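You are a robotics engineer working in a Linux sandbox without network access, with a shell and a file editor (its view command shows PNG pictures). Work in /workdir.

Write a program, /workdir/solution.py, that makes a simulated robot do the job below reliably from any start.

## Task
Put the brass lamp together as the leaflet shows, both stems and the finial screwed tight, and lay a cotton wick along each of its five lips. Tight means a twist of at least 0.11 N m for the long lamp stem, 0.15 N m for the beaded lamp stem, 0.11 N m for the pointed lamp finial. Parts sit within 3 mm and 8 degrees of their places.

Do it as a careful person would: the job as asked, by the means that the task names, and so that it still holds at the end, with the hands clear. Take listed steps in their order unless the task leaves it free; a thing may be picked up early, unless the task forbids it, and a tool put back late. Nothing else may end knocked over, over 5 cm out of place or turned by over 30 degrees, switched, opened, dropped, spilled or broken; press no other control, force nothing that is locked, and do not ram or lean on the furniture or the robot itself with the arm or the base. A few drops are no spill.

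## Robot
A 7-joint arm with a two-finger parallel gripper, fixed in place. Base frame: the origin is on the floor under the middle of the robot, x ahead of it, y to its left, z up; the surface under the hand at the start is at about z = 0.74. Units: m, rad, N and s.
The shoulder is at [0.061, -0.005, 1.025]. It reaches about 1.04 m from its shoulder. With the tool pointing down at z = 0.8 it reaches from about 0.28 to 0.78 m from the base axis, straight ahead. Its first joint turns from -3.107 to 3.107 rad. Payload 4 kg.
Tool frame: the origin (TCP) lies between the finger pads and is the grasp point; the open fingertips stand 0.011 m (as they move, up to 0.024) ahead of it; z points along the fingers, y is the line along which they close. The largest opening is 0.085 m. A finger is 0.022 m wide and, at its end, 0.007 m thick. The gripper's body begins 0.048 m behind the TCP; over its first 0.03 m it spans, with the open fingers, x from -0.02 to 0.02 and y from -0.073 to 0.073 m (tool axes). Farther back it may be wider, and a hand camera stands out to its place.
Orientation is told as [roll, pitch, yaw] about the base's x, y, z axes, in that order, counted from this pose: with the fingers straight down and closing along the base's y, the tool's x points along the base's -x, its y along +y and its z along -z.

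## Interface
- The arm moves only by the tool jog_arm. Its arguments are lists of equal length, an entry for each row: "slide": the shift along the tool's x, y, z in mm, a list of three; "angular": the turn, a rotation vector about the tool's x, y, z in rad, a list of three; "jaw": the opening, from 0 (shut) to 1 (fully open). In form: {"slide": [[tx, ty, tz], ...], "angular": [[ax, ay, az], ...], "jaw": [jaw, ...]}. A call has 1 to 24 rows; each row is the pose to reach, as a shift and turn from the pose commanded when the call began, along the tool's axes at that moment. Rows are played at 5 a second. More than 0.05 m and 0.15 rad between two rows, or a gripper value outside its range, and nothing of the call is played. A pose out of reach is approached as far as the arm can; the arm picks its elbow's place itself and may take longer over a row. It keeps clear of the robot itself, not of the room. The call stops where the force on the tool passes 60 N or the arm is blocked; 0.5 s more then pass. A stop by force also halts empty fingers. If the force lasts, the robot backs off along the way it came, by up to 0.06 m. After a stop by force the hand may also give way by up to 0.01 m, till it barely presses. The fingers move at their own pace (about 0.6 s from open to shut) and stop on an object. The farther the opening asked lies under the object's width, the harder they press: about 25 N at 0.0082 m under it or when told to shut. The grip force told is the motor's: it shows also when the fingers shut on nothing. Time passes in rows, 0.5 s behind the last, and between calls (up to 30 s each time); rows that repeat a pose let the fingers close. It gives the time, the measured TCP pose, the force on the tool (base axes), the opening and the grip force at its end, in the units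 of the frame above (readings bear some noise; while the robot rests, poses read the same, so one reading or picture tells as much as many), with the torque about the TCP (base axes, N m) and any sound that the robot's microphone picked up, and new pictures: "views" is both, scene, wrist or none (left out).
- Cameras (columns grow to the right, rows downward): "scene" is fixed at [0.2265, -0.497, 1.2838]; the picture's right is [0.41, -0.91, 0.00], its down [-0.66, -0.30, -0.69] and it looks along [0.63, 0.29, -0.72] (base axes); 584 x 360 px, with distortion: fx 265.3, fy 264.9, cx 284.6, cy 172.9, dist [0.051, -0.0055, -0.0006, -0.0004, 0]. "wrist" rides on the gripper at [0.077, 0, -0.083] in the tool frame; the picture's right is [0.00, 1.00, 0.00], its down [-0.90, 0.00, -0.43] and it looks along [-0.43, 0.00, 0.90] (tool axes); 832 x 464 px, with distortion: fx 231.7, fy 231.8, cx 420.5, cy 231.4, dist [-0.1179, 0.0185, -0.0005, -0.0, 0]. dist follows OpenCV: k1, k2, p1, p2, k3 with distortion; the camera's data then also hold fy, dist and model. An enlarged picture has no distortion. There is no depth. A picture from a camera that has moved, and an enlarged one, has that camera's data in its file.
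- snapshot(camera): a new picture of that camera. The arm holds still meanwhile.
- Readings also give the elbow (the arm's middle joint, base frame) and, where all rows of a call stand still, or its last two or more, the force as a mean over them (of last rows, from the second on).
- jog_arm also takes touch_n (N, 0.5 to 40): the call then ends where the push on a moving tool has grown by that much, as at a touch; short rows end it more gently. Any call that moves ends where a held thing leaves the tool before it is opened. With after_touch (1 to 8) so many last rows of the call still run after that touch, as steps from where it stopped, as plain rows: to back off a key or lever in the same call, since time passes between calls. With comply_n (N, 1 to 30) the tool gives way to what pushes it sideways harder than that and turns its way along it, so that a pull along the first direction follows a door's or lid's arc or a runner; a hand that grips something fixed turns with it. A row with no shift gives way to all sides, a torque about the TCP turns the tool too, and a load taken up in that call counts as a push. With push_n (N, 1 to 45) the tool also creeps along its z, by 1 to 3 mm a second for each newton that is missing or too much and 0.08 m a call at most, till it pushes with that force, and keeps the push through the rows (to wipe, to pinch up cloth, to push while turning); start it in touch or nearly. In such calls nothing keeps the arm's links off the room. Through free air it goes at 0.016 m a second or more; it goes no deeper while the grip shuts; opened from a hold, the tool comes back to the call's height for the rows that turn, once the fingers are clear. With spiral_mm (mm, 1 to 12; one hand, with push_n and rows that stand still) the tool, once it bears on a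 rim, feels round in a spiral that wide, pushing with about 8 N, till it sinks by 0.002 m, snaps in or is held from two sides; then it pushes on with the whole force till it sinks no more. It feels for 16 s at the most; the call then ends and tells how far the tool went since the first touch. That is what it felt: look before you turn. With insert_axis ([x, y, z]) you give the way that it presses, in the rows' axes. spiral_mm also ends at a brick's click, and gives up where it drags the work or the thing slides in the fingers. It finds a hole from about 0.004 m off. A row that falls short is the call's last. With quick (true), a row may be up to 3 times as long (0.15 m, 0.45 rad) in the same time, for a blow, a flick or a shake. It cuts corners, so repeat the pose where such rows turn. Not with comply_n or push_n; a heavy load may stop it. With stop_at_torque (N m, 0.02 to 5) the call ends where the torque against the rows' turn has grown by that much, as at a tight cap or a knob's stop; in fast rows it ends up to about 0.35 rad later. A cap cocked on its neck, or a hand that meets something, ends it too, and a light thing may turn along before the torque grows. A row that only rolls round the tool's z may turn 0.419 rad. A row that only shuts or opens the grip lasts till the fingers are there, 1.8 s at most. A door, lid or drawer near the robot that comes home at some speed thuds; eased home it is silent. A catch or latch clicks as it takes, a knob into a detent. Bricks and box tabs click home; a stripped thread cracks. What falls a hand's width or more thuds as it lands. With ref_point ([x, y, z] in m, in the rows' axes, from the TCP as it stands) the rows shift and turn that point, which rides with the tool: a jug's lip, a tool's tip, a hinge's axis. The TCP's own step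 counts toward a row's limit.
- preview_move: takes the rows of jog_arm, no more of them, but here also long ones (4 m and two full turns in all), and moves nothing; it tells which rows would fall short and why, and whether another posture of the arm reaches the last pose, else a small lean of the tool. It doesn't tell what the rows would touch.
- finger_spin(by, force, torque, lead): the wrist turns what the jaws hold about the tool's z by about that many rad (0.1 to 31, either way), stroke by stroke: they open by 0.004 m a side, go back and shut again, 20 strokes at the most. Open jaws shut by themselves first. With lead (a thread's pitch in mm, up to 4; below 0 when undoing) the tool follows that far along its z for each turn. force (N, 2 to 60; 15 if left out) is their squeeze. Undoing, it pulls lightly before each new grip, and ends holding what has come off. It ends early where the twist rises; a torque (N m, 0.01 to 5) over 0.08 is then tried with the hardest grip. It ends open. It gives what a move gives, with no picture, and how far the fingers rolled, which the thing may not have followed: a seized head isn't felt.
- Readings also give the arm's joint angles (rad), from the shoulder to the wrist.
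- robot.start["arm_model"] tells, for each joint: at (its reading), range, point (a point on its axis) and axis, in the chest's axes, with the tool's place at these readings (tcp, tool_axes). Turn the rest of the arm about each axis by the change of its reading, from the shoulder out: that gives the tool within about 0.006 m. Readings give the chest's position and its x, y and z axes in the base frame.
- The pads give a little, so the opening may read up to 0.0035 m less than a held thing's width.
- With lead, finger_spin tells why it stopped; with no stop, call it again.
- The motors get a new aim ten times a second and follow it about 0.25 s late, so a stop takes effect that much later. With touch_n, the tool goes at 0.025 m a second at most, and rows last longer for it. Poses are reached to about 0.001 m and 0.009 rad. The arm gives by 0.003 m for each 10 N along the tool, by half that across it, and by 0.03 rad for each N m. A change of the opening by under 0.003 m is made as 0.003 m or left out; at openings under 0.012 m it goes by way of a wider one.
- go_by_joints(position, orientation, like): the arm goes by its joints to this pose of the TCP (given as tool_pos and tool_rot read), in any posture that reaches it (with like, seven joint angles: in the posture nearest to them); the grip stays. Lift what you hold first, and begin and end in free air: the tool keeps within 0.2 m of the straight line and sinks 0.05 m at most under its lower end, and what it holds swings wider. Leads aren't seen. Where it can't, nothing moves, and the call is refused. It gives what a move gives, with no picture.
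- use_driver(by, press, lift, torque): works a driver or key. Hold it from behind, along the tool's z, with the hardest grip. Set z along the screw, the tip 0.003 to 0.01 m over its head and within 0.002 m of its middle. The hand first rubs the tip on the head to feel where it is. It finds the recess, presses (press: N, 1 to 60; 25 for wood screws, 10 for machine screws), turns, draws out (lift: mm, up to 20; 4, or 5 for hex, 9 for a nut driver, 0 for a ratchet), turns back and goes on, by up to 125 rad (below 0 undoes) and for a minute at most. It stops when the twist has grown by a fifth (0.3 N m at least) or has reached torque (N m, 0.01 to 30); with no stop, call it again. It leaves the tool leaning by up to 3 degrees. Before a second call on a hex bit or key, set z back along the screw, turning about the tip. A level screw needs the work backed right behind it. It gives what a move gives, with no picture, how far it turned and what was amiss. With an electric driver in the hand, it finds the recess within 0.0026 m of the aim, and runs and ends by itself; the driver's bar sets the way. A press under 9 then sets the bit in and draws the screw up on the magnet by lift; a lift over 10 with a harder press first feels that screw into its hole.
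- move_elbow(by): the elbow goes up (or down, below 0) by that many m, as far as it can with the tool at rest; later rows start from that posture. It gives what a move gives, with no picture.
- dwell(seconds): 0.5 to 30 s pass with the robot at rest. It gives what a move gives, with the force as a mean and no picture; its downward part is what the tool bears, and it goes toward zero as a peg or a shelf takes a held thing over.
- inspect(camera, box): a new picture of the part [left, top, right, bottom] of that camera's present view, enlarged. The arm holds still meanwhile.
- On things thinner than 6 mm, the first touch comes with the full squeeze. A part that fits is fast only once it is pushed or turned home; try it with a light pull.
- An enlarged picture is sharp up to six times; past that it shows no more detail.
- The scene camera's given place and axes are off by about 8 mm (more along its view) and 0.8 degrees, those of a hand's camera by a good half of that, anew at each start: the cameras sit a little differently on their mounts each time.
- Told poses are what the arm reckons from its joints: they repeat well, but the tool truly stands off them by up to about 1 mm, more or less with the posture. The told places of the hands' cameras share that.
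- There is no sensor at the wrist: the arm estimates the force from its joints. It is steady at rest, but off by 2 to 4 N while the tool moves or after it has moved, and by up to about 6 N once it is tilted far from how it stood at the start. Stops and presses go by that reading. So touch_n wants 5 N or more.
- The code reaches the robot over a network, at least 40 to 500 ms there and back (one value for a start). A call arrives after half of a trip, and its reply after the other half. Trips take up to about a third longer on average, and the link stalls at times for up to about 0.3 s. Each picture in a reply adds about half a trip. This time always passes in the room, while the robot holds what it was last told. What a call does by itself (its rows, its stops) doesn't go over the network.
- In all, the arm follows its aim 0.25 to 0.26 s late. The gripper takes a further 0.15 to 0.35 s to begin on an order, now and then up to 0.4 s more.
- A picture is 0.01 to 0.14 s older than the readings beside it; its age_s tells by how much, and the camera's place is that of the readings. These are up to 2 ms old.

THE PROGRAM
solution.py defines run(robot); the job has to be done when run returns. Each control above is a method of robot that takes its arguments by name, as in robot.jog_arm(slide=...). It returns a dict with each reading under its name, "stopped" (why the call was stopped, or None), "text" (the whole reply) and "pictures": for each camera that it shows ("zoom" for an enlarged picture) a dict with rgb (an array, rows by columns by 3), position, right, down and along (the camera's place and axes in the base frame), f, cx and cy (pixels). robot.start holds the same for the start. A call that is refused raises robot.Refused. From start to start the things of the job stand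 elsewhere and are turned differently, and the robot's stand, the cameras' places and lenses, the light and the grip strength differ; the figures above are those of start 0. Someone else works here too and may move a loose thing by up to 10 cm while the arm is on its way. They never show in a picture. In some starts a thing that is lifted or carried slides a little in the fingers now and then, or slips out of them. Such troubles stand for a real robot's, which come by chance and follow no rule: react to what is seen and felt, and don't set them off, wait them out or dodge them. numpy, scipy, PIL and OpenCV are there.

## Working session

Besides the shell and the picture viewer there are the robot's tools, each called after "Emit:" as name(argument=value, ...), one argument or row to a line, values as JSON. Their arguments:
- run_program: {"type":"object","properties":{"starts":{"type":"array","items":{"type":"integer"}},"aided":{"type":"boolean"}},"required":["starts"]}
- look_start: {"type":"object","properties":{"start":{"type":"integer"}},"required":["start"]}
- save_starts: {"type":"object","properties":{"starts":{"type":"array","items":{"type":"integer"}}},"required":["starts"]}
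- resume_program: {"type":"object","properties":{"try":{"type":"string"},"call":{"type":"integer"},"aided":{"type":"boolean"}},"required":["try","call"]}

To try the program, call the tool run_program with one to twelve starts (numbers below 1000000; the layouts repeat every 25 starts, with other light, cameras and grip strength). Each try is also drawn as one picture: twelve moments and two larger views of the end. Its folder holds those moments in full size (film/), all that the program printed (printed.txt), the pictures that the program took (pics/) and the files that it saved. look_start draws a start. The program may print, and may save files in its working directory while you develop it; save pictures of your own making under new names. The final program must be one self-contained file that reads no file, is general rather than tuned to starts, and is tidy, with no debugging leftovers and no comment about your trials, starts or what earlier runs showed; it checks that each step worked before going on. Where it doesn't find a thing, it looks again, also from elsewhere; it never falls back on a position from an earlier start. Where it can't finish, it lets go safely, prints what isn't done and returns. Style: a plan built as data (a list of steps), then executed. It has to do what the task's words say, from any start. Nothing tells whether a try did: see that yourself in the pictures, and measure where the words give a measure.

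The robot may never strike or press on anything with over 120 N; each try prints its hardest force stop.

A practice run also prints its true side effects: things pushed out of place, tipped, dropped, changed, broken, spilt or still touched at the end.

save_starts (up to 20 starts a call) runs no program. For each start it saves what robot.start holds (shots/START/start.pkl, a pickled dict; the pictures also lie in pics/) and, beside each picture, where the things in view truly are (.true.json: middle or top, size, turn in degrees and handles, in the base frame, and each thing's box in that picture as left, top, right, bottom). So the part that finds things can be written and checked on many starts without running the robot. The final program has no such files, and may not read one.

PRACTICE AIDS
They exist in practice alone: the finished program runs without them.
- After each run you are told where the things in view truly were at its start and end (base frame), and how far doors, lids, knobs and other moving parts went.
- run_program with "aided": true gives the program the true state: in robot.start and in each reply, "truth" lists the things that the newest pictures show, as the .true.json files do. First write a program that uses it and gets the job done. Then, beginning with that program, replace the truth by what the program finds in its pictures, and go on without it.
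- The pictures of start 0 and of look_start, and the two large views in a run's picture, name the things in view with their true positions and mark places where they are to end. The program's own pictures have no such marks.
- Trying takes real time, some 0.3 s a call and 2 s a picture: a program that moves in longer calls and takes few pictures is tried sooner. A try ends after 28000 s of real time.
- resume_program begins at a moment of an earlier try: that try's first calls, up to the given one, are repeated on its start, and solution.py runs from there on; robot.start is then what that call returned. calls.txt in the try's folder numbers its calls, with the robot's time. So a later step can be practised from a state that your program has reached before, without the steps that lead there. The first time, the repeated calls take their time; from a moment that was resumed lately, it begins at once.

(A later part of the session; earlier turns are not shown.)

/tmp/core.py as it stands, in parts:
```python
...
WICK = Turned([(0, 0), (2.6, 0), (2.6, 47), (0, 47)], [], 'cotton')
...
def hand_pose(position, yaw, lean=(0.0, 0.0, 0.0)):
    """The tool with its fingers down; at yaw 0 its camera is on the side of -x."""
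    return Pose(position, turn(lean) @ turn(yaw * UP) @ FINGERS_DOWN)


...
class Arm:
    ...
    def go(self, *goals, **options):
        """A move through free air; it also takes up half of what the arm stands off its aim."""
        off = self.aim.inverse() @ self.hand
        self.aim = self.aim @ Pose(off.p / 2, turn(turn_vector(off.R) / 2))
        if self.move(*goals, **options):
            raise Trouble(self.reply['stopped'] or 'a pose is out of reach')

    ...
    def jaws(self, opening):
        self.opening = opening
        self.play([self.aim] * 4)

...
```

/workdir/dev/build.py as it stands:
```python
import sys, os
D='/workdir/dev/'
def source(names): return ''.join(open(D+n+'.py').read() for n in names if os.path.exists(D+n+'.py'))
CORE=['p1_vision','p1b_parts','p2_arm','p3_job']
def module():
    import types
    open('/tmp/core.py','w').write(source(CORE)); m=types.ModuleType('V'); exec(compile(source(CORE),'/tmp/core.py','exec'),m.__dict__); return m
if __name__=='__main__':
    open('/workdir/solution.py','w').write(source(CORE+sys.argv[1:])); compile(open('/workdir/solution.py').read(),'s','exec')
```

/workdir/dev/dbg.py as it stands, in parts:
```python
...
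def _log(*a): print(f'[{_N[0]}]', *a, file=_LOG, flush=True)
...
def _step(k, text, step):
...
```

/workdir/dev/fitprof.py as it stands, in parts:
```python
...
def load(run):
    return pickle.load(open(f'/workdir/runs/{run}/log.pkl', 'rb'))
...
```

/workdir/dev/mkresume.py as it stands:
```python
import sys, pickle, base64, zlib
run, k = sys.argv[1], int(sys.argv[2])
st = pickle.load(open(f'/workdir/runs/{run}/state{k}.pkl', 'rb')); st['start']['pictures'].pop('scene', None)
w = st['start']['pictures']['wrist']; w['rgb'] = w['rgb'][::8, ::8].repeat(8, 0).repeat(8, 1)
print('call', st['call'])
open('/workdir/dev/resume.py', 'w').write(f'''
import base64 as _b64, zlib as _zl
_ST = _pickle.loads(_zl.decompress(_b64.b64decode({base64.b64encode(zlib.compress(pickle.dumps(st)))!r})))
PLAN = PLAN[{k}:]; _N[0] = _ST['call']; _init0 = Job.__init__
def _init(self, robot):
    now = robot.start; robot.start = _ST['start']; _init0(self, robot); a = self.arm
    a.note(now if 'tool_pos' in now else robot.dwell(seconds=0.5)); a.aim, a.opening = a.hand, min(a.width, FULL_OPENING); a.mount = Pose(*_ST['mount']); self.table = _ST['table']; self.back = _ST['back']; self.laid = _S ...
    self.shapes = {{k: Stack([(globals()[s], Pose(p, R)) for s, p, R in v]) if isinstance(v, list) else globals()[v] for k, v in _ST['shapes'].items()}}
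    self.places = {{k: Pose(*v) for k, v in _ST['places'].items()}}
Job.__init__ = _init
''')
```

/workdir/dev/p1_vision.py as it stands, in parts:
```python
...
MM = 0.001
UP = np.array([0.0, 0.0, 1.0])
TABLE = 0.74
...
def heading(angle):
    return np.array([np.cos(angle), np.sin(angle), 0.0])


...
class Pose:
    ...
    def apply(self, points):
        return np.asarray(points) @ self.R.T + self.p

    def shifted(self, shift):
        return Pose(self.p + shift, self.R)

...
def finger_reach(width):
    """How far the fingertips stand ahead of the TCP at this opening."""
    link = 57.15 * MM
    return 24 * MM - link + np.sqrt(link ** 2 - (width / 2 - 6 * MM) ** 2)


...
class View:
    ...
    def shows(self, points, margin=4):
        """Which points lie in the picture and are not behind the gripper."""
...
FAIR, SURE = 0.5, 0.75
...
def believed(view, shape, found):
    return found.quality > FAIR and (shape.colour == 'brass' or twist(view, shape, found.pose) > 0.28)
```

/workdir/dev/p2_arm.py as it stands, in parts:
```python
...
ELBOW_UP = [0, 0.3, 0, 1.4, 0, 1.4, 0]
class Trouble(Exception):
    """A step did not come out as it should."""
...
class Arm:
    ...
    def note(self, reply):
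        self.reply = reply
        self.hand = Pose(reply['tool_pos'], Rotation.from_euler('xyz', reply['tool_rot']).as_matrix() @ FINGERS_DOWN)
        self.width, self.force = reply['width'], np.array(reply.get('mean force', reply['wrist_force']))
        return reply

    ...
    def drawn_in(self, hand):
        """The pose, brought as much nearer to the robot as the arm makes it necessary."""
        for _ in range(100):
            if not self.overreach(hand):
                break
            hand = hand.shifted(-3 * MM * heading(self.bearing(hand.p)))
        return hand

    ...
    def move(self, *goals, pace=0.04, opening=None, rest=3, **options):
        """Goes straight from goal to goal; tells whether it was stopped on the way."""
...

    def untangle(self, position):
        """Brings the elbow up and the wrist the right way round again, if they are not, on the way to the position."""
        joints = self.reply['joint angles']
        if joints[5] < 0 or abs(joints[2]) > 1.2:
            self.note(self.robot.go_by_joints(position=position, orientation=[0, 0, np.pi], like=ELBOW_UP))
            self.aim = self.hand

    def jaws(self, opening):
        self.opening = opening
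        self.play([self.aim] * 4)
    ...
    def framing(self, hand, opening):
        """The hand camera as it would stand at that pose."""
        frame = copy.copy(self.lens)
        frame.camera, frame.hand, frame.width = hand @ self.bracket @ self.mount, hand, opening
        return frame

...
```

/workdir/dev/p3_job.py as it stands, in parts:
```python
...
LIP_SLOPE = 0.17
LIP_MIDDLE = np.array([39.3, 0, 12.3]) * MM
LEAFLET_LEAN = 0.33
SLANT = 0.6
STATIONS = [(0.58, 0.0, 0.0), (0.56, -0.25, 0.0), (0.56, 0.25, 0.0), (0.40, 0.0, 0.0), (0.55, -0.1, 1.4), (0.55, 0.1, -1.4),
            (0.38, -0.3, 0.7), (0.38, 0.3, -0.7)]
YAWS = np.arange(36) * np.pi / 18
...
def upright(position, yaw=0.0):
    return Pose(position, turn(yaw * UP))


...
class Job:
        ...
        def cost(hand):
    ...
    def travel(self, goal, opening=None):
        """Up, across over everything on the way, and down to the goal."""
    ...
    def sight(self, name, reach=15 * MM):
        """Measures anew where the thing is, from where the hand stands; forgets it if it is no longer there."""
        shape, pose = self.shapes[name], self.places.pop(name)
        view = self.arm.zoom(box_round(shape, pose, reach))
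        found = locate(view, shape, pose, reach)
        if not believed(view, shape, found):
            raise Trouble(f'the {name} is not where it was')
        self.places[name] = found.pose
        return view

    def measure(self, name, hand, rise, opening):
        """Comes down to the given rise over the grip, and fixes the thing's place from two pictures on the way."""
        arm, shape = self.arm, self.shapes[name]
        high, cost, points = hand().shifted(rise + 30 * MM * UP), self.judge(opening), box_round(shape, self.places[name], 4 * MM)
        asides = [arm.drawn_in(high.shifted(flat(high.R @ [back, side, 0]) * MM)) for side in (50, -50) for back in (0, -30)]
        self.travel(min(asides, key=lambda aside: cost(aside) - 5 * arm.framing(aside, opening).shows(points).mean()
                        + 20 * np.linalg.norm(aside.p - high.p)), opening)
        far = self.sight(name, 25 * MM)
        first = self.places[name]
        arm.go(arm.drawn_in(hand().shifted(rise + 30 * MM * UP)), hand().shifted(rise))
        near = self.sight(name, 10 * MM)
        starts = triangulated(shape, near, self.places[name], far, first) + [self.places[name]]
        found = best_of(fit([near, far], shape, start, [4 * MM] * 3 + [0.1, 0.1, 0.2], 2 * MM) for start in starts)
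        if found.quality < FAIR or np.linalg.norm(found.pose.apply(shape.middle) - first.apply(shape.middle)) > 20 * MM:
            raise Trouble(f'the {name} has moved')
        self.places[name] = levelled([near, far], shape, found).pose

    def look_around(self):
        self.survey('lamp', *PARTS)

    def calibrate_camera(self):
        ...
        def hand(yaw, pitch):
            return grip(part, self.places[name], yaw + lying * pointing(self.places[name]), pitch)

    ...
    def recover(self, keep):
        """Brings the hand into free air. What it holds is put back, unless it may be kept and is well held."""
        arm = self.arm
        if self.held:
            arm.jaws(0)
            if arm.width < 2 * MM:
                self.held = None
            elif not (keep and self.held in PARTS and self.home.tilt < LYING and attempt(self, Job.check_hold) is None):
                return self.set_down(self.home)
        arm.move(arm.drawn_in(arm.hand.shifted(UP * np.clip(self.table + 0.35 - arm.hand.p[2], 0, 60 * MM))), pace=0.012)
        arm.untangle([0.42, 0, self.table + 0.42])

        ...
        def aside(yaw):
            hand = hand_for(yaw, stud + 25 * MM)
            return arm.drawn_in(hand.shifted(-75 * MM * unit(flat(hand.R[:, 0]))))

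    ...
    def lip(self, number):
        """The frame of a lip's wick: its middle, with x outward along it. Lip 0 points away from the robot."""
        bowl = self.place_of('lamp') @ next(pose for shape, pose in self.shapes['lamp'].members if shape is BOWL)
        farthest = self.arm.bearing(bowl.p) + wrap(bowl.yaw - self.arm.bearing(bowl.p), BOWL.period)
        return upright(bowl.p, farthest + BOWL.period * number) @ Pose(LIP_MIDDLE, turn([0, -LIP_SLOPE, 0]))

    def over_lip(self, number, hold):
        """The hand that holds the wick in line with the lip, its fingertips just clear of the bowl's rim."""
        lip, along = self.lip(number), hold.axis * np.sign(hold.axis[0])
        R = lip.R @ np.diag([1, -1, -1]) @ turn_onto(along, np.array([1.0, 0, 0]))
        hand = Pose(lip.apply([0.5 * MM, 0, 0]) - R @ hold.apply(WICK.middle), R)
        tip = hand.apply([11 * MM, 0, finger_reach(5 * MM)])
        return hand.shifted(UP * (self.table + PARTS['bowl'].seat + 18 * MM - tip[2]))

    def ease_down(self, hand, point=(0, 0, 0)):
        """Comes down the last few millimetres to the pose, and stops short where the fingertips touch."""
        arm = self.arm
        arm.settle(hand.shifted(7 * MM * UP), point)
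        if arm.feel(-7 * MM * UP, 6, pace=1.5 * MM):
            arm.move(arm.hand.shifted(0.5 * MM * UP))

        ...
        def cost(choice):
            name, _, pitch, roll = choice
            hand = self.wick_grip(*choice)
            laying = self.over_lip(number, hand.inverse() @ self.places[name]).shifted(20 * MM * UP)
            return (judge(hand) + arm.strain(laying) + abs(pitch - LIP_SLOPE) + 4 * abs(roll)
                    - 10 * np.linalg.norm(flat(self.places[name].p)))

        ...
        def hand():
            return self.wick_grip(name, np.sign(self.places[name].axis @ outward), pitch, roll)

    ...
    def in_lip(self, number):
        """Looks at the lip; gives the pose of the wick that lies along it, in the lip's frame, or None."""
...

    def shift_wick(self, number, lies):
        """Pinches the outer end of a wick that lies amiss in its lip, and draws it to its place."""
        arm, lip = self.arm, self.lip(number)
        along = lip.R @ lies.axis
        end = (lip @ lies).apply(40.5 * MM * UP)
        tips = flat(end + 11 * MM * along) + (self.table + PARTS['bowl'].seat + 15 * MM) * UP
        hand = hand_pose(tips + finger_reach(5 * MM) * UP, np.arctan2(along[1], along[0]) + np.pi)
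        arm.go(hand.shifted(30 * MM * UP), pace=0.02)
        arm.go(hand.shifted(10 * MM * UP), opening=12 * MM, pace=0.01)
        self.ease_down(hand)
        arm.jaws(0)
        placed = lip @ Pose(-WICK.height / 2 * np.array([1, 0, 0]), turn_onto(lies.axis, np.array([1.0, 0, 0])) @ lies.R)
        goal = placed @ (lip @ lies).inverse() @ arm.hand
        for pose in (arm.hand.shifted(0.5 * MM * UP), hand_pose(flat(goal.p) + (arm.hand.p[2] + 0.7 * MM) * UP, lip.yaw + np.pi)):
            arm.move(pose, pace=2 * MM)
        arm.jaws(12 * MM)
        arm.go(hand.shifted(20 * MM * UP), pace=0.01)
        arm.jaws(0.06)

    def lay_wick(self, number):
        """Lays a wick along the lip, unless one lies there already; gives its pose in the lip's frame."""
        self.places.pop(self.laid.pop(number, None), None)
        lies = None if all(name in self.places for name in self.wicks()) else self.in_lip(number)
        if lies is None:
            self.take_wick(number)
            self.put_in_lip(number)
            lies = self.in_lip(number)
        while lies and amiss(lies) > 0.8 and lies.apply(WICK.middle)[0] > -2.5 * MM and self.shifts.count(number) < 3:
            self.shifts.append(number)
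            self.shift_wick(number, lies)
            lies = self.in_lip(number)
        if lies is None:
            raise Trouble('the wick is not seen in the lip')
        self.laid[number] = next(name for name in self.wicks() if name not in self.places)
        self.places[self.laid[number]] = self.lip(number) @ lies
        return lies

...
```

```bash
cd /workdir; python3 - <<'E'
import re
def sub(f,a,b):
    s=open(f).read(); assert s.count(a)==1,(f,a,s.count(a)); open(f,'w').write(s.replace(a,b))
J='dev/p3_job.py'; A='dev/p2_arm.py'
sub(J,"""        if not believed(view, shape, found):
            raise Trouble(f'the {name} is not where it was')""","""        if found.quality < SURE and not believed(view, shape, found):
            raise Trouble(f'the {name} is not where it was')""")
sub(J,"""        self.travel(min(asides, key=lambda aside: cost(aside) - 5 * arm.framing(aside, opening).shows(points).mean()
                        + 20 * np.linalg.norm(aside.p - high.p)), opening)
""","""
        def worth(aside):
            way, shown = aside.p - high.p, arm.framing(aside, opening).shows(points).mean()
            return 5 * shown + 80 * min(abs(way @ high.R[:, 1]), 40 * MM) - 20 * np.linalg.norm(way) - cost(aside)

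        self.travel(max(asides, key=worth), opening)
""")
sub(A,"""    def untangle(self, position):
        \"\"\"Brings the elbow up and the wrist the right way round again, if they are not, on the way to the position.\"\"\"
        joints = self.reply['joint angles']
        if joints[5] < 0 or abs(joints[2]) > 1.2:
            self.note(self.robot.go_by_joints(position=position, orientation=[0, 0, np.pi], like=ELBOW_UP))
            self.aim = self.hand
""","""    def untangle(self, position):
        \"\"\"Brings the elbow up and the wrist the right way round, if they are not, at a position in free air.\"\"\"
        joints = self.reply['joint angles']
        if joints[5] < 0 or abs(joints[2]) > 1.2:
            raised = self.drawn_in(self.hand.shifted(UP * (position[2] - self.hand.p[2])))
            self.move(raised, Pose(position, self.hand.R))
            self.note(self.robot.go_by_joints(position=position, orientation=[0, 0, np.pi], like=ELBOW_UP))
            self.aim = self.hand
""")
sub(J,"arm.untangle([0.42, 0, self.table + 0.42])","arm.untangle(FREE_AIR)")
sub(J,"""    def look_around(self):
""","""    def look_around(self):
        self.arm.untangle(FREE_AIR)
""")
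sub(J,"SLANT = 0.6\n","SLANT = 0.6\nFREE_AIR = [0.42, 0.0, TABLE + 0.42]\n")
E
cat > dev/wcreep.py <<'E'
_PREV = {}
_watch1 = _watch
def _watch(n, r):
    _watch1(n, r); job = _JOB[0]
    T = [t for t in r.get('truth', []) if 'centre' in t]
    if job is None or 'lamp' not in job.places or not job.shapes['lamp'].period: return
    foot = [t for t in T if t['name'] == 'lamp foot']; out = []
    for t in T:
        c = np.array(t['centre'])
        if t['name'] == 'cotton wick' and abs(c[2] - 0.9525) < 0.003:
            k = min(range(5), key=lambda k: np.linalg.norm(job.lip(k).p - c)); R = job.lip(k).R
        elif t['name'] in ('star oil bowl', 'lamp foot'): k, R = t['name'][-4:], np.eye(3)
        else: continue
        d = (c - _PREV.setdefault(k, c)) @ R * 1000
        if np.linalg.norm(d) > 0.15: out.append(f'{k}:{d[0]:.1f},{d[1]:.1f},{d[2]:.1f}'); _PREV[k] = c
    if out: _log('   CREEP', n, ' '.join(out), 'hand z %.1f' % (1000 * r.get('tool_pos', job.arm.hand.p)[2]), 'F', r.get('wrist_force'))
E
python3 dev/mkresume.py 041_start28 8; python3 dev/build.py dbg resume wcreep
```

```text
call 232
```

Emit:
resume_program(
  try="041_start28",
  call=232,
  aided=true,
)

```text
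start 28: the program ran to its end; ended at 1035 s after 168 calls; force stops 0; side effects: none; picture: runs/042_start28/film.png
truly, at the start (base frame, m): lamp foot middle [0.601, -0.012, 0.765], turned -91.0 degrees; lamp ring middle [0.514, 0.254, 0.752], turned 100.0 degrees; round drip dish middle [0.492, -0.194, 0.757], turned 6.0 degrees; star oil bowl middle [0.665, -0.175, 0.761], turned -90.0 degrees; cotton wick middle [0.559, -0.303, 0.76], turned -90.0 degrees; cotton wick middle [0.651, -0.303, 0.76], turned -90.0 degrees; long lamp stem middle [0.651, 0.166, 0.79], turned 100.0 degrees; beaded lamp stem middle [0.632, 0.275, 0.798], turned 100.0 degrees; pointed lamp finial middle [0.533, 0.146, 0.777], turned 100.0 degrees; wick board middle [0.605, -0.225, 0.749], turned -90.0 degrees
truly, at the end (base frame, m): lamp foot middle [0.601, -0.012, 0.765], turned -96.0 degrees; lamp ring middle [0.601, -0.012, 0.858], turned 41.0 degrees; round drip dish middle [0.601, -0.011, 0.931], turned 20.0 degrees; star oil bowl middle [0.603, -0.007, 0.953], turned -13.0 degrees; cotton wick middle [0.617, -0.047, 0.952], turned -67.0 degrees; cotton wick middle [0.61, 0.026, 0.952], turned 76.0 degrees; cotton wick middle [0.573, -0.037, 0.952], turned 41.0 degrees; cotton wick middle [0.567, 0.009, 0.952], turned 148.0 degrees; cotton wick middle [0.64, -0.008, 0.952], turned 5.0 degrees; long lamp stem middle [0.601, -0.012, 0.828], turned 96.0 degrees; beaded lamp stem middle [0.601, -0.012, 0.92], turned 57.0 degrees; pointed lamp finial middle [0.601, -0.012, 0.999], turned -136.0 degrees
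0 troubles;
```

```bash
cd /workdir; grep -E "CREEP|jaws 12|\] wick [0-9] \[|RELEASE|measure" runs/042_start28/dbg.txt | cut -c1-150 | head -70
```

```text
[252] measure WICK q0.91 n146 x1 [ 651.   -326.27  760.01] tilt 90.0 wick [0.02 0.23 0.01] 0
[269] RELEASE 2 [2.66 0.14 8.89] [-57.3    0.09  -0.28] roll -0.3
[270]    jaws 12.1 -> 11.9 [569.9   8.  981.3]
[275] wick 2 [ 1.63  0.8  -0.35] [57.29 -0.09  0.79] true [1.83 0.81 0.11]
[279] measure WICK q0.83 n146 x1 [ 605.21 -326.52  760.43] tilt 86.9 wick [ 0.41 -0.05  1.68] 0
[298] RELEASE 3 [1.71 0.38 9.8 ] [57.3   0.33 -0.43] roll -0.1
[299]    jaws 12.1 -> 11.9 [574.6 -35.3 981.1]
[304] wick 3 [-0.59  0.61 -0.  ] [57.29  0.61  0.5 ] true [ 0.34 -0.08  0.36]
[308] measure WICK q0.89 n146 x1 [ 558.96 -326.27  760.22] tilt 89.9 wick [-0.07  0.23  0.24] 0
[326] RELEASE 1 [1.59 0.03 8.81] [-57.3   -0.02  -0.05] roll 0.1
[327]    CREEP jog_arm 3:-0.8,0.6,0.1 hand z 981.1 F [-1.1, 0.6, 0.3]
[327]    jaws 12.1 -> 11.9 [610.1  23.9 981.1]
[332] wick 1 [-0.81  0.87 -0.03] [57.28 -1.58  0.27] true [0.71 1.32 0.3 ]
[337] measure WICK q0.90 n146 x1 [ 512.99 -326.53  760.59] tilt 90.3 wick [-0.02 -0.03  0.45] 0
[353] RELEASE 4 [ 2.23 -0.16  9.99] [-57.3   -0.31   0.02] roll 0.0
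[354]    jaws 12.1 -> 11.9 [615.1 -45.2 981.7]
[359] wick 4 [-0.04 -0.12 -0.16] [57.29  0.39  0.96] true [-0.41  0.28  0.49]
[363] measure WICK q0.89 n142 x1 [ 697.08 -326.53  760.15] tilt 89.9 wick [ 0.13 -0.03  0.18] 0
[376] RELEASE 0 [1.32 0.31 8.39] [-57.3    0.05  -0.07] roll 0.1
[377]    CREEP jog_arm 1:-1.0,-0.2,0.2 hand z 981.4 F [-1.0, 0.4, -1.0]
[377]    jaws 12.1 -> 11.9 [637.4  -8.6 981.4]
[382] wick 0 [-0.1   0.04 -0.13] [57.29  0.88  0.65] true [-0.45  0.46  0.5 ]
[385] wick 0 [ 0.17 -0.04 -0.11] [57.29  0.78  0.5 ] true [-0.44  0.62  0.5 ]
[388] wick 1 [-0.24  0.74 -0.1 ] [57.26 -1.94  0.74] true [-0.26  1.06  0.47]
[391] wick 2 [ 0.8   0.63 -0.37] [57.29 -0.18  1.  ] true [1.66 0.34 0.14]
[396] wick 3 [-1.17  0.6  -0.  ] [57.29  0.64  0.57] true [-0.35  0.6   0.48]
[399] wick 4 [-0.15 -0.05 -0.17] [57.29  0.29  0.99] true [-0.41  0.45  0.49]
```

```bash
cd /workdir; python3 - <<'E'
s=open('dev/p3_job.py').read()
a=s.index('    def shift_wick'); b=s.index('    def lay_wick')
s=s[:a]+'''    def shift_wick(self, number, beyond):
        """Pinches a wick by its end, clear of the lip's flanks, which centres it, and draws it in by as much as it lies beyond."""
        arm, lip = self.arm, self.lip(number)
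        outward = heading(lip.yaw)
        corner = upright(lip.p, lip.yaw).apply(LIP_TIP - LIP_MIDDLE) + max(beyond, 0) * outward
        hand = hand_pose(corner + 11 * MM * outward + finger_reach(5 * MM) * UP, lip.yaw + np.pi)
        arm.go(hand.shifted(30 * MM * UP), pace=0.02)
        arm.go(hand.shifted(10 * MM * UP), opening=12 * MM, pace=0.01)
        self.ease_down(hand)
        arm.jaws(0)
        if abs(arm.width - 5.5 * MM) < 1.5 * MM:
            arm.move(arm.aim.shifted(0.6 * MM * UP), arm.aim.shifted(0.6 * MM * UP - beyond * outward), pace=2 * MM)
        arm.jaws(12 * MM)
        arm.go(hand.shifted(20 * MM * UP), pace=0.01)
        arm.jaws(0.06)

'''+s[b:]
s=s.replace("LIP_MIDDLE = np.array([39.3, 0, 12.3]) * MM\n","LIP_MIDDLE = np.array([39.3, 0, 12.3]) * MM\nLIP_TIP = np.array([59, 0, 15.4]) * MM\n")
s=s.replace("self.shift_wick(number, lies)","self.shift_wick(number, lies.apply(WICK.middle)[0] - 0.8 * MM)")
s=s.replace("lip.apply([0.5 * MM, 0, 0])","lip.apply([1.1 * MM, 0, 0])")
open('dev/p3_job.py','w').write(s)
E
cat > dev/shifttest.py <<'E'
def _st(job):
    for n in range(5): job.in_lip(n)
    for n, tip in zip((2, 3, 1), _TIPS):
        LIP_TIP[:] = np.array([tip[0], 0, tip[1]]) * MM
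        lies = job.in_lip(n)
        for target in (-1.5, 0.8, -2.2, 0.8):
            _log('SHIFT', n, tip, 'to', target); job.shift_wick(n, lies.apply(WICK.middle)[0] - target * MM); lies = job.in_lip(n)
        _log('OTHERS')
        for k in (0, 4): job.in_lip(k)
_TIPS = [(59, 15.4), (58.5, 15.9), (59.6, 15.0)]
PLAN = [('c', _step(20, 'c', _st), ())]
ATTEMPTS = 1
E
python3 dev/mkresume.py 042_start28 13; python3 dev/build.py dbg resume shifttest; tail -3 runs/042_start28/calls.txt
```

```text
call 382
398 1027.4 s inspect
399 1031.4 s inspect
400 1035.2 s jog_arm
```

Emit:
resume_program(
  try="042_start28",
  call=382,
  aided=true,
)

```text
start 28: the program crashed; ended at 1288 s after 150 calls; force stops 0; side effects: none; picture: runs/043_start28/film.png
truly, at the start (base frame, m): lamp foot middle [0.601, -0.012, 0.765], turned -91.0 degrees; lamp ring middle [0.514, 0.254, 0.752], turned 100.0 degrees; round drip dish middle [0.492, -0.194, 0.757], turned 6.0 degrees; star oil bowl middle [0.665, -0.175, 0.761], turned -90.0 degrees; cotton wick middle [0.559, -0.303, 0.76], turned -90.0 degrees; cotton wick middle [0.651, -0.303, 0.76], turned -90.0 degrees; long lamp stem middle [0.651, 0.166, 0.79], turned 100.0 degrees; beaded lamp stem middle [0.632, 0.275, 0.798], turned 100.0 degrees; pointed lamp finial middle [0.533, 0.146, 0.777], turned 100.0 degrees; wick board middle [0.605, -0.225, 0.749], turned -90.0 degrees
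truly, at the end (base frame, m): lamp foot middle [0.601, -0.012, 0.765], turned -96.0 degrees; lamp ring middle [0.601, -0.012, 0.858], turned 41.0 degrees; round drip dish middle [0.601, -0.011, 0.931], turned 20.0 degrees; star oil bowl middle [0.603, -0.007, 0.953], turned -13.0 degrees; cotton wick middle [0.616, -0.046, 0.952], turned -68.0 degrees; cotton wick middle [0.607, 0.014, 0.953], turned 44.0 degrees; cotton wick middle [0.575, -0.031, 0.951], turned 54.0 degrees; cotton wick middle [0.571, 0.006, 0.951], turned 149.0 degrees; cotton wick middle [0.639, -0.008, 0.952], turned 5.0 degrees; long lamp stem middle [0.601, -0.012, 0.828], turned 96.0 degrees; beaded lamp stem middle [0.601, -0.012, 0.92], turned 57.0 degrees; pointed lamp finial middle [0.601, -0.012, 0.999], turned -136.0 degrees; lamp leaflet middle [0.864, 0.014, 0.873], turned -91.0 degrees; lamp stem tray middle [0.583, 0.21, 0.746], turned -80.0 degrees; wick board middle [0.605, -0.225, 0.749], turned -90.0 degrees
Traceback (most recent call last):
  File "solution.py", line 1474, in run
    with contextlib.redirect_stdout(out): _run0(_Spy(robot))
                                          ~~~~~^^^^^^^^^^^^^
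  File "solution.py", line 1372, in run
    trouble = attempt(job, step, *arguments)
  File "solution.py", line 1363, in attempt
    step(job, *arguments)
    ~~~~^^^^^^^^^^^^^^^^^
  File "solution.py", line 1463, in g
    try: step(job, *a)
         ~~~~^^^^^^^^^
  File "solution.py", line 1519, in _st
    _log('SHIFT', n, tip, 'to', target); job.shift_wick(n, lies.apply(WICK.middle)[0] - target * MM); lies = job.in_lip(n)
                                                           ^^^^^^^^^^
AttributeError: 'NoneType' object has no attribute 'apply'
```

```bash
cd /workdir; grep -E "SHIFT|OTHERS|jaws 0|STOP|\] wick [0-9]" runs/043_start28/dbg.txt | sed -E 's/ +/ /g; s/; the commanded.*tool_pos/ /' | cut -c1-130 | head -70
```

```text
[385] wick 0 [-0.07 0.06 -0.13] [57.29 0.86 0.71] true [-0.3 0.76 0.47]
[388] wick 1 [-0.15 0.81 -0.01] [57.27 -1.61 0.79] true [-0.17 0.94 0.45]
[391] wick 2 [ 1.11 0.61 -0.33] [57.3 -0.2 0.71] true [1.42 0.28 0.18]
[396] wick 3 [-1.16 0.62 0.1 ] [57.29 0.59 0.53] true [-0.56 0.43 0.52]
[399] wick 4 [ 0. -0.37 -0.17] [57.29 0.26 0.99] true [-0.37 0.32 0.49]
[403] wick 2 [ 0.74 0.85 -0.37] [57.29 -0.41 1.07] true [1.61 0.49 0.15]
[403] SHIFT 2 (59, 15.4) to -1.5
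[408] jaws 0.0 -> 0.0 [540.8 25.7 978.6]
[414] wick 2 [-3.81 0.89 0.37] [57.29 0.87 0.85] true [-4.41 1.03 0.17]
[414] SHIFT 2 (59, 15.4) to 0.8
[419] jaws 0.0 -> 0.0 [543.1 25.4 978.6]
[425] wick 2 [-3.78 0.95 0.47] [57.29 0.83 0.79] true [-4.07 1.03 0.11]
[425] SHIFT 2 (59, 15.4) to -2.2
[430] jaws 0.0 -> 0.0 [542.8 25.4 978.5]
[436] wick 2 [-3.94 0.99 0.39] [57.29 0.69 0.63] true [-4.1 1.16 0.11]
[436] SHIFT 2 (59, 15.4) to 0.8
[441] jaws 0.0 -> 0.0 [542.8 25.5 978.7]
[447] wick 2 [-2.26 0.86 0.45] [57.29 1.3 0.08] true [-4.2 0.96 0.13]
[447] OTHERS
[451] wick 0 [ 0.09 -0.08 0.02] [57.29 0.84 0.21] true [-0.66 0.06 0.54]
[454] wick 4 [-0.5 -0.03 -0.16] [57.29 0.13 0.98] true [-0.64 -0.1 0.53]
[457] wick 3 [-1.77 0.26 0.07] [57.29 -0.17 0.82] true [-1.07 0.33 0.61]
[457] SHIFT 3 (58.5, 15.9) to -1.5
[463] jaws 0.0 -> 0.0 [549.2 -56.8 981. ]
[469] wick 3 [-7.97 -3.28 1.1 ] [55.28 15.07 0.03] true [-6.51 -3.06 0.53]
[469] SHIFT 3 (58.5, 15.9) to 0.8
[474] jaws 0.0 -> 0.0 [549.4 -55.2 978.9]
[480] wick 3 [-8.05 -3.2 1.21] [55.29 15.04 0. ] true [-6.65 -3.22 0.55]
[480] SHIFT 3 (58.5, 15.9) to -2.2
[489] jaws 0.0 -> 0.0 [548.7 -56.1 979.4]
[495] wick 3 [-8.04 -3.31 1.11] [55.26 15.14 -0.02] true [-6.65 -3.19 0.55]
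[495] SHIFT 3 (58.5, 15.9) to 0.8
[504] jaws 0.0 -> 0.0 [549. -56.1 978.4]
[510] wick 3 [-6.32 -2.81 0.89] [55.51 14.19 0.87] true [-6.54 -3.29 0.53]
[510] OTHERS
[514] wick 0 [-0.07 -0.04 -0.07] [57.29 0.92 0.2 ] true [-0.31 -0.26 0.48]
[517] wick 4 [-0.31 -0.34 -0.07] [57.27 -1.7 0.97] true [-0.45 -0.66 0.5 ]
[521] wick 1 [-0.63 0.04 0.03] [57.24 -2.45 0.6 ] true [-0.05 0.46 0.43]
[521] SHIFT 1 (59.6, 15.0) to -1.5
[526] jaws 0.0 -> 0.0 [618.1 57.2 978. ]
[532] wick 1 NONE true [-12.26 1.21 3.54]
[532] SHIFT 1 (59.6, 15.0) to 0.8
```

```bash
cd /workdir; cat > /tmp/sh.py <<'E'
import re,glob,numpy as np
num=lambda s:[float(x) for x in re.findall(r'-?\d+\.?\d*',s)]
for f in sorted(glob.glob('/workdir/runs/0[34]*/dbg.txt')):
    L=open(f).read().splitlines(); last=None; table=None; pend=None; touch=''
    for l in L:
        m=re.match(r'\[\d+\] sight_lamp LAMP7 .*?\[(.*?)\]',l)
        if m: table=num(m[1])[2]
        if 'STOP' in l: touch='touch' if 'touch' in l else touch
        m=re.match(r'\[\d+\]\s+jaws 0.0 -> ([\d.]+) \[(.*)\]',l)
        if m and last and 970<num(m[2])[2]<985: pend=(last,float(m[1]),num(m[2])[2]-23.9-200-table,touch)
        m=re.match(r'\[\d+\] wick (\d) (\[.*)',l)
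        if m:
            v=num(m[2])
            if pend: print(f.split('/')[-2],m[1],'before %.1f,%.1f'%tuple(pend[0][:2]),'w',pend[1],'tips %.1f'%pend[2],pend[3],'after %.1f,%.1f'%tuple(v[:2]))
            last=v; pend=None; touch=''
E
python3 /tmp/sh.py
```

```text
031_start8 2 before 7.8,1.7 w 0.0 tips 18.6  after 3.7,0.3
031_start8 2 before 3.7,0.3 w 5.3 tips 16.6  after -0.4,0.8
031_start8 3 before -3.9,1.6 w 0.0 tips 18.6  after -4.0,1.3
031_start8 3 before -4.0,1.3 w 0.0 tips 17.6  after -4.2,1.3
031_start8 1 before 2.6,-1.6 w 0.0 tips 18.5  after 2.0,0.0
031_start8 1 before 2.0,0.0 w 0.0 tips 18.8  after 1.5,-0.4
031_start8 4 before -1.9,-1.1 w 3.2 tips 16.3  after -1.4,0.5
031_start8 4 before -1.4,0.5 w 0.0 tips 17.7  after -1.5,0.7
031_start8 0 before -3.2,-1.9 w 0.0 tips 18.1  after -3.9,0.2
031_start8 0 before -3.9,0.2 w 0.0 tips 17.8  after -3.9,0.4
041_start25 4 before 1.2,2.6 w 4.8 tips 15.4  after 0.6,-2.0
041_start26 0 before 4.8,0.6 w 5.7 tips 15.3  after 0.6,-0.4
041_start27 4 before 0.1,2.9 w 4.4 tips 15.2  after -1.6,0.9
041_start27 4 before -1.6,0.9 w 5.2 tips 15.4  after -0.7,0.2
041_start28 3 before -1.7,1.8 w 0.0 tips 17.7  after -3.1,1.2
041_start31 2 before 3.3,1.4 w 5.5 tips 15.3  after 0.3,-1.1
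041_start31 3 before 4.5,-0.2 w 5.3 tips 15.8  after -0.1,0.7
041_start31 1 before 2.4,-0.1 w 4.8 tips 16.0  after -0.9,-0.0
041_start33 2 before 2.0,1.5 w 5.3 tips 15.1  after 0.3,0.3
041_start33 0 before 2.0,2.0 w 5.5 tips 15.3  after 0.4,0.7
043_start28 2 before 0.7,0.8 w 0.0 tips 15.4  after -3.8,0.9
043_start28 2 before -3.8,0.9 w 0.0 tips 15.3  after -3.8,0.9
043_start28 2 before -3.8,0.9 w 0.0 tips 15.2  after -3.9,1.0
043_start28 2 before -3.9,1.0 w 0.0 tips 15.5  after -2.3,0.9
043_start28 3 before -1.8,0.3 w 0.0 tips 17.6  after -8.0,-3.3
043_start28 3 before -8.0,-3.3 w 0.0 tips 15.6  after -8.1,-3.2
043_start28 3 before -8.1,-3.2 w 0.0 tips 16.0  after -8.0,-3.3
043_start28 3 before -8.0,-3.3 w 0.0 tips 15.1  after -6.3,-2.8
```

```bash
cd /workdir; cat dev/dragtest.py; grep -l DRAG runs/*/dbg.txt; for f in $(grep -l DRAG runs/*/dbg.txt); do echo $f; grep -E "DRAG|\] wick [0-9]" $f | sed -E 's/ +/ /g' | cut -c1-140 | head -24; done
```

```text
_lay0 = Job.lay_wick
def _drag(job, number):
    _lay0(job, number)
    off = job.in_lip(number).apply(WICK.middle)[0]
    for target in (3.5 * MM, -3.5 * MM, 0):
        _log('DRAG', '%.1f' % ((target - off) * 1000)); job.draw_along(number, target - off); _log('   force', job.arm.force)
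        r = job.in_lip(number)
        if r is None: break
        off = r.apply(WICK.middle)[0]
PLAN = [(t, _step(8 + k, t, _drag), a) for k, (t, s, a) in enumerate(PLAN)]
ATTEMPTS = 3
runs/026_start8/dbg.txt
runs/026_start8/dbg.txt
[223] wick 2 NONE true [ 109.3 237.22 -213.26]
[257] wick 2 [-0.21 -0.23 -0.12] [57.3 -0.14 0.65] true [-0.63 -0.54 0.42]
[260] wick 2 [-0.2 -0.28 -0.12] [57.3 -0.14 0.67] true [-0.64 -0.52 0.42]
[260] DRAG 3.7
[270] wick 2 [-0.73 -0.55 -0.11] [57.29 0.54 0.61] true [-0.73 -0.33 0.43]
[270] DRAG -2.8
[283] wick 2 [-0.8 -0.5 -0.01] [57.29 0.6 0.57] true [-0.66 -0.52 0.42]
[283] DRAG 0.8
[294] wick 2 [-0.99 -0.44 -0.1 ] [57.29 0.48 0.61] true [-0.38 -0.5 0.37]
[316] wick 3 [-0.77 1.18 -0.06] [57.29 0.75 0.94] true [-0.99 1.78 0.48]
[319] wick 3 [-0.73 1.1 0.04] [57.29 0.7 0.94] true [-0.81 1.52 0.45]
[319] DRAG 4.2
[330] wick 3 [-0.76 1.01 -0.06] [57.28 0.98 0.96] true [-1.08 1.89 0.49]
[330] DRAG -2.7
[341] wick 3 [-1.91 1.07 0.15] [57.29 0.82 0.91] true [-1.7 1.74 0.6 ]
[341] DRAG 1.9
[351] wick 3 [-2.16 1.13 0.23] [57.27 1.37 1.01] true [-2.91 2.05 0.81]
[372] wick 1 [-1.14 0.93 0.13] [57.29 -0.56 0.97] true [-1.17 0.49 0.51]
[375] wick 1 [-1.19 0.87 0.04] [57.29 -0.64 0.94] true [-1.18 0.52 0.51]
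[375] DRAG 4.7
[385] wick 1 [-1.33 0.92 0.04] [57.29 -0.46 0.96] true [-1.36 0.44 0.54]
[385] DRAG -2.2
[395] wick 1 [-0.83 0.76 0.1 ] [57.3 -0.47 0.47] true [-1.41 0.5 0.55]
[395] DRAG 0.8
```

```bash
cd /workdir; for r in runs/041* runs/031_start8 runs/035_start10; do echo -n "$r "; grep -E "^\[[0-9]+\] mount" $r/dbg.txt | sed -E 's/ +/ /g' | cut -c1-100 | tr '\n' ' '; grep -E "sight_lamp LAMP7" $r/dbg.txt | tail -1 | sed -E 's/ +/ /g; s/.*x[0-9]+//'; done; python3 - <<'E'
import json
j=json.load(open('/workdir/shots/0/pics/000_scene.true.json')) if __import__('os').path.exists('/workdir/shots/0/pics/000_scene.true.json') else None
print([t for t in (j if isinstance(j,list) else j.get('things',j)) if 'foot' in str(t) or 'wick' in str(t)][:3])
E
```

```text
runs/041_start25 [32] mount [2.69 2.51 4.09] [ 0.59 -0.08 0.12] [576.16 -59.74 739.71]  [576.3 -59.72 739.84] tilt 0.2 foot [ 0.31 -0.64 -0.16] 0
runs/041_start26 [31] mount [-2.44 -7.35 8.67] [0.06 0.05 0.01] [ 570.54 -108.14 738.95]  [ 570.97 -108.07 739.05] tilt 0.1 foot [ 1.01 -0.04 -0.95] 0
runs/041_start27 [31] mount [ 1.54 -2.32 -10.28] [ 0. -0.39 0.06] [641.75 50.28 739.4 ]  [642.24 50.89 739.45] tilt 0.1 foot [ 0.19 -0.09 -0.55] 0
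runs/041_start28 [32] mount [ 5.43 -0.08 -6.31] [ 0.36 -0.31 -0.22] [601.25 -12.42 739.28]  [601.41 -12.05 739.38] tilt 0.1 foot [ 0.43 -0.01 -0.62] 0
runs/041_start29 [32] mount [-3.22 -2.26 -0.5 ] [ 0. -0.34 0.26] [585.65 154.67 739.24]  [585.74 155.36 739.25] tilt 0.1 foot [-0.27 1.33 -0.75] 0
runs/041_start30 [31] mount [ 1.66 2.61 -6.39] [0.22 0.27 0.08] [633.51 56.14 738.75]  [634.26 56.23 738.78] tilt 0.0 foot [ 2.24 0.22 -1.22] 0
runs/041_start31 [31] mount [-3.72 7.15 9.27] [-0.17 0.41 0.53] [ 589.43 -109.29 738.84]  [ 589.71 -108.94 738.82] tilt 0.1 foot [-0.26 0.05 -1.18] 0
runs/041_start33 [32] mount [-2.48 1.08 -1.37] [ 0.32 -0.36 0.23] [650.42 -55. 739.47]  [650.84 -54.99 739.51] tilt 0.1 foot [-0.14 0.02 -0.49] 0
runs/031_start8  [650.06 -56.03 739.45] tilt 0.1 foot [ 0.09 -0.03 -0.55] 0
runs/035_start10  [583.45 -44.07 738.93] tilt 0.2 foot [-0.61 0.9 -1.07] 0
[{'name': 'lamp foot', 'centre': [0.576, -0.059, 0.765], 'size': [0.128, 0.128, 0.05], 'yaw': -86.0, 'tilt': 0, 'foot_top_z': [0.74, 0.789], 'box': [168, 162, 216, 197]}, {'name': 'lamp ring', 'centre': [0.524, 0.207, 0.752], 'size': [0.057, 0.057, 0.016], 'yaw': 96.0, 'tilt': 0, 'foot_top_z': [0.744, 0.76], 'box': [93, 152, 116, 169]}, {'name': 'round drip dish', 'centre': [0.472, -0.22, 0.756], 'size': [0.08, 0.078, 0.018], 'yaw': 71.0, 'tilt': 19, 'foot_top_z': [0.731, 0.782], 'box': [202, 209, 236, 244]}]
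```

```bash
cd /workdir; for r in runs/041*; do echo -n "${r:9} "; grep -E "^\[[0-9]+\] +on_stud [a-z]" $r/dbg.txt | sed -E 's/.*on_stud ([a-z]).*\[ *[-0-9.]+ +[-0-9.]+ +([-0-9.]+) *\]/\1:\2/' | tr '\n' ' '; grep -E "measure (LONG|BEADED|FINIAL|RING)" $r/dbg.txt | sed -E 's/.*measure (.).*x[0-9]+ \[ *[-0-9.]+ +[-0-9.]+ +([-0-9.]+) *\].*/\1=\2/' | tr '\n' ' '; echo; done
```

```text
start25 l:4.28 l:0.66 r:-0.17 b:4.83 b:1.19 [155]    on_stud dish None d:0.14 b:-0.11 f:8.25 f:1.32 L=743.49 R=743.93 B=741.75 F=744.9 
start26 l:4.15 l:0.55 r:-0.03 b:4.87 b:1.07 d:0.45 b:0.61 f:8.1 f:1.33 L=743.22 R=743.54 B=743.16 F=744.31 
start27 l:4.08 l:0.39 r:-0.34 b:4.02 b:0.7 d:0.26 b:0.04 f:7.01 f:1.2 L=743.02 R=743.52 B=743.25 F=743.31 
start28 l:4.21 l:0.49 r:0.48 b:4.01 b:0.42 d:0.54 b:0.17 f:8.13 f:1.19 L=744.01 R=743.73 B=743.47 F=743.99 
start29 l:3.45 l:-0.12 r:0.13 b:3.42 b:-0.29 d:0.97 b:-0.06 f:7.18 f:0.18 L=743.55 R=743.53 B=742.81 F=744.59 
start30 l:4.19 l:0.48 r:-0.2 b:5.19 b:1.11 d:0.59 b:0.32 f:8.03 f:1.18 L=742.93 R=742.52 B=743.14 F=742.63 
start31 l:3.93 l:0.33 r:-0.26 b:4.14 b:0.52 d:0.37 b:0.16 f:7.58 f:0.67 L=743.06 R=743.01 B=741.03 F=743.83 
start33 l:4.29 l:0.66 r:-0.07 b:4.98 b:1.2 d:0.26 b:0.1 f:7.85 f:1.46 L=743.65 R=743.92 B=743.77 F=744.71 F=745.34 
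```

```bash
cd /workdir; for f in droptest lateral wicktest repick; do echo "## $f"; cat dev/$f.py | cut -c1-220; done; ls runs | tr '\n' ' '
```

```text
## droptest
def _drop(job, name):
    import random
    arm = job.arm
    try:
        job.take(name)
    except Trouble as e:
        _log('skip', name, e); job.held = None; job.recover(); return
    random.seed(int(arm.hand.p[0] * 1e5))
    h = random.choice([0.06, 0.13, 0.13, 0.24]); lamp = job.places['lamp'].p
    side = unit(flat(arm.hand.p - lamp)); goal = lamp + side * random.choice([0.075, 0.12]) - [random.uniform(0, 0.1), 0, 0]
    goal[2] = job.table + h + job.hang(arm.hand)
    job.travel(Pose(goal, arm.hand.R))
    moving = random.random() < 0.5
    if moving: arm.play([arm.aim.shifted(-side * 0.02 * k) for k in (0.5, 1)][:0] or [arm.aim]); arm.opening = arm.width + 0.006; arm.play([arm.aim.shifted(side * 0.03 * k) for k in (1, 2, 3, 4)])
    else: arm.jaws(arm.width + 0.006)
    job.held = None; job.robot.dwell(seconds=3)
    r = job.robot.snapshot(camera='scene')
    t = [t for t in r['truth'] if t['name'] == _NAMES[name]]
    _log('DROP', name, 'h', h, 'moving', moving, 'from', goal[:2] * 1000, *([np.array(t[0]['centre']) * 1000, 'tilt', t[0].get('tilt'), 'went %.0f' % (1000 * np.linalg.norm(flat(t[0]['centre'] - goal)))] if t else ['GONE
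    job.recover()
def _quick(job): job.look_around(); job.table = 0.739
PLAN = [('find', _step(0, 'find', _quick), ())] + [(n, _step(2, n, _drop), (n,)) for n in ('finial', 'long stem', 'ring', 'beaded stem', 'dish', 'bowl')]
## lateral
_OFFS = {2: -2.0, 3: 2.0, 1: -2.0, 4: -1.0, 0: 1.5}
_over0 = Job.over_lip
def _over(self, number, hold): return _over0(self, number, hold).shifted(self.lip(number).R[:, 1] * _OFFS[number] * MM)
Job.over_lip = _over
_lg0 = Job.let_go
def _lg(self, gap):
    n = min(range(5), key=lambda n: np.linalg.norm(self.lip(n).p - self.arm.hand.p)); rel = lambda: self.lip(n).inverse().apply((self.arm.hand @ self.hold).apply(WICK.middle)) * 1000
    self.robot.inspect(camera='wrist', box=[300, 100, 540, 300])
    _log('RELEASE', n, rel(), 'true', _true_off(self, n), 'roll %.2f' % (57.3 * self.arm.hand.R[2, 1])); self.arm.jaws(12 * MM); self.robot.inspect(camera='wrist', box=[300, 100, 540, 300]); _log('RELEASED', n, rel(), 't
Job.let_go = _lg
## wicktest
def _wgrip(job, name, end, pitch, at, depth):
    pose = job.places[name]; along = unit(flat(pose.axis * end))
    frame = Pose(pose.apply(WICK.middle) + pose.axis * end * at - depth * UP, np.c_[along, np.cross(along, UP), -UP])
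    return frame @ Pose([0, 0, 0], turn([0, -pitch, 0])) @ Pose([-11 * MM, 0, -finger_reach(5 * MM)])
_RES = {}
def _cycle(job, k):
    arm = job.arm; kind = k % 3
    at, depth, pitch = [(19 * MM, 2.8 * MM, 0.17), (8 * MM, 5.4 * MM, 0.17), (5.5 * MM, 9 * MM, 0.5)][kind]
    loose = [n for n, s in job.shapes.items() if s is WICK]
    if not any(n in job.places for n in loose): job.survey(*loose, enough=any)
    loose = [n for n in loose if n in job.places]
    judge = job.judge(16 * MM, *loose)
    name, end = min(itertools.product(loose, (1, -1)), key=lambda c: judge(_wgrip(job, *c, pitch, at, depth)) + 100 * abs(job.places[c[0]].p[2] - job.table - 0.021))
    out = job.places[name].axis * end
    hand = lambda: _wgrip(job, name, np.sign(job.places[name].axis @ out), pitch, at, depth)
    job.measure(name, hand, 25 * MM * UP, 16 * MM); job.ease_down(hand())
    job.close_on(name, 5.5 * MM, 2.5 * MM); job.robot.snapshot(camera='wrist')
    try:
        job.travel(arm.drawn_in(hand_pose(job.places['lamp'].p + [-0.04, 0, 0.34], arm.bearing(job.places['lamp'].p) + np.pi + 1.0)))
        job.robot.dwell(seconds=3); job.robot.snapshot(camera='wrist')
        h = job.home @ job.hold.inverse(); job.travel(h.shifted(20 * MM * UP)); job.ease_down(h.shifted(0.5 * MM * UP)); job.let_go(8 * MM); ok = 'ok'
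    except Trouble as e:
        ok = 'DROP'; job.recover(False)
    _RES.setdefault(kind, []).append(ok); _log('RESULT', kind, ok, _RES)
PLAN = PLAN[:2] + [(f'c{k}', _step(2, f'c{k}', _cycle), (k,)) for k in range(15)]
ATTEMPTS = 2
## repick
def _repick(job, number, at, lean):
    arm = job.arm; r = job.in_lip(number); lip = job.lip(number); out = unit(flat(lip.R[:, 0]))
    R = turn(lean * np.cross(UP, out)) @ hand_pose([0, 0, 0], lip.yaw + np.pi).R
    m = (lip @ r).apply(WICK.middle) + lip.R[:, 0] * at      # lowest corner goes to the axis here
    hand = Pose(m - R @ np.array([np.sign(lean + 1e-9) * 11 * MM, 0, finger_reach(5 * MM)]), R)
    _log('REPICK', number, at, lean, 'stretch %.3f' % arm.stretch(hand))
    arm.go(hand.shifted(40 * MM * UP), pace=0.02); arm.go(hand.shifted(15 * MM * UP), opening=9 * MM, pace=0.01); arm.settle(hand.shifted(12 * MM * UP))
    t = arm.feel(-17 * MM * UP, 7, pace=1.5 * MM); _log('   REPICK touched', t, 'corner over axis %.1f' % ((arm.hand.p - hand.p)[2] * 1000), arm.force)
    arm.move(arm.hand.shifted(0.3 * MM * UP)); arm.jaws(0); arm.go(arm.hand.shifted(6 * MM * UP), pace=0.003); _log('   REPICK width %.1f' % (arm.width * 1000))
    job.robot.inspect(camera='wrist', box=[300, 100, 540, 300]); _log('   REPICK true', _true_off(job, number))
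    arm.move(arm.aim.shifted(-5 * MM * UP), pace=0.003); arm.jaws(12 * MM); arm.go(hand.shifted(25 * MM * UP), pace=0.01); arm.jaws(0.06); job.in_lip(number)
PLAN = [(f'r{k}', _step(20 + k, 'r', _repick), a) for k, a in enumerate([(2, 7.5 * MM, 0.0), (3, 0, 0.3), (2, -8 * MM, 0.6), (3, 30 * MM, 0.3), (1, 18 * MM, -0.01), (2, 34 * MM, 0.5), (0, -14 * MM, -0.15)])]
ATTEMPTS = 1
002_start1 003_start0 004_start0 005_start0 006_start0 007_start0 008_start0 009_start1 010_start10 011_start10 012_start10 013_start10 014_start10 015_start10 016_start10 017_start10 018_start10 019_start10 020_start0 020_start1 020_start10 020_start2 021_start1 021_start3 021_start4 021_start5 021_start6 021_start7 022_start4 022_start5 023_start0 023_start11 023_start2 023_start3 023_start8 023_start9 024_start10 024_start11 024_start6 024_start7 024_start8 024_start9 025_start10 025_start11 025_start9 026_start8 027_start8 028_start8 029_start8 030_start8 031_start8 032_start10 033_start10 034_start10 035_start10 036_start10 037_start10 038_start10 039_start10 040_start7 041_start25 041_start26 041_start27 041_start28 041_start29 041_start30 041_start31 041_start33 042_start28 043_start28 
```

```bash
cd /workdir; for f in $(grep -l REPICK runs/*/dbg.txt); do echo $f; grep -E "REPICK|TROUBLE|\] wick [0-9]" $f | sed -E 's/ +/ /g' | cut -c1-120 | head -44; done
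```

```text
runs/027_start8/dbg.txt
[524] wick 2 [-3.04 -0.68 0.25] [57.29 0.48 0.93] true [-2.99 -0.54 -0.2 ]
[524] REPICK 2 0.0075 0.0 stretch 0.628
[528] REPICK touched True corner over axis 2.4 [ 0.2 -0.5 1.1]
[531] REPICK width 0.0
[532] REPICK true [-3.48 -1.41 -0.11]
[539] wick 2 [-2.82 -0.71 0.25] [57.28 1.27 0.97] true [-3.44 -1.48 -0.12]
[542] wick 3 [-1.94 1.24 0.31] [57.26 2.23 0.4 ] true [-3.3 1.03 -0.14]
[542] REPICK 3 0 0.3 stretch 0.692
[546] REPICK touched True corner over axis 1.4 [ 0.3 -2. 1.7]
[549] REPICK width 0.0
[550] REPICK true [-3.7 -0.93 -0.07]
[557] wick 3 [-2.88 -1.18 0.21] [57.15 4.06 0.62] true [-3.65 -1.24 -0.08]
[560] wick 2 [-3.24 -0.37 0.46] [57.23 2.62 0.92] true [-4. -0.33 -0.02]
[560] REPICK 2 -0.008 0.6 stretch 0.490
[568] REPICK touched True corner over axis 15.1 [-2.7 -3. 2.1]
[571] REPICK width 0.0
[572] REPICK true [-4. -0.33 -0.02]
[579] wick 2 [-3.36 -0.36 0.46] [57.23 2.66 0.89] true [-3.96 -0.51 -0.03]
[582] wick 3 [-3.17 -0.85 0.5 ] [57.29 1.05 0.54] true [-3.59 -0.17 -0.09]
[582] REPICK 3 0.03 0.3 stretch 0.706
[586] REPICK touched False corner over axis -4.6 [ 0.7 -2.2 0.5]
[589] REPICK width 0.0
[590] REPICK true [-3.8 -1.14 -0.06]
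[597] wick 3 [-3.17 -1.39 0.48] [57.29 -0.4 0.67] true [-3.86 -0.87 -0.05]
[601] wick 1 [-4.81 1.54 0.75] [57.28 1.47 0.03] true [-4.34 0.51 0.04]
[601] REPICK 1 0.018000000000000002 -0.01 stretch 0.609
[605] REPICK touched True corner over axis 1.1 [ 0. -3.6 0.1]
[608] TROUBLE r stopped in row 3: the held thing left the tool; the commanded pose is now the measured one
```

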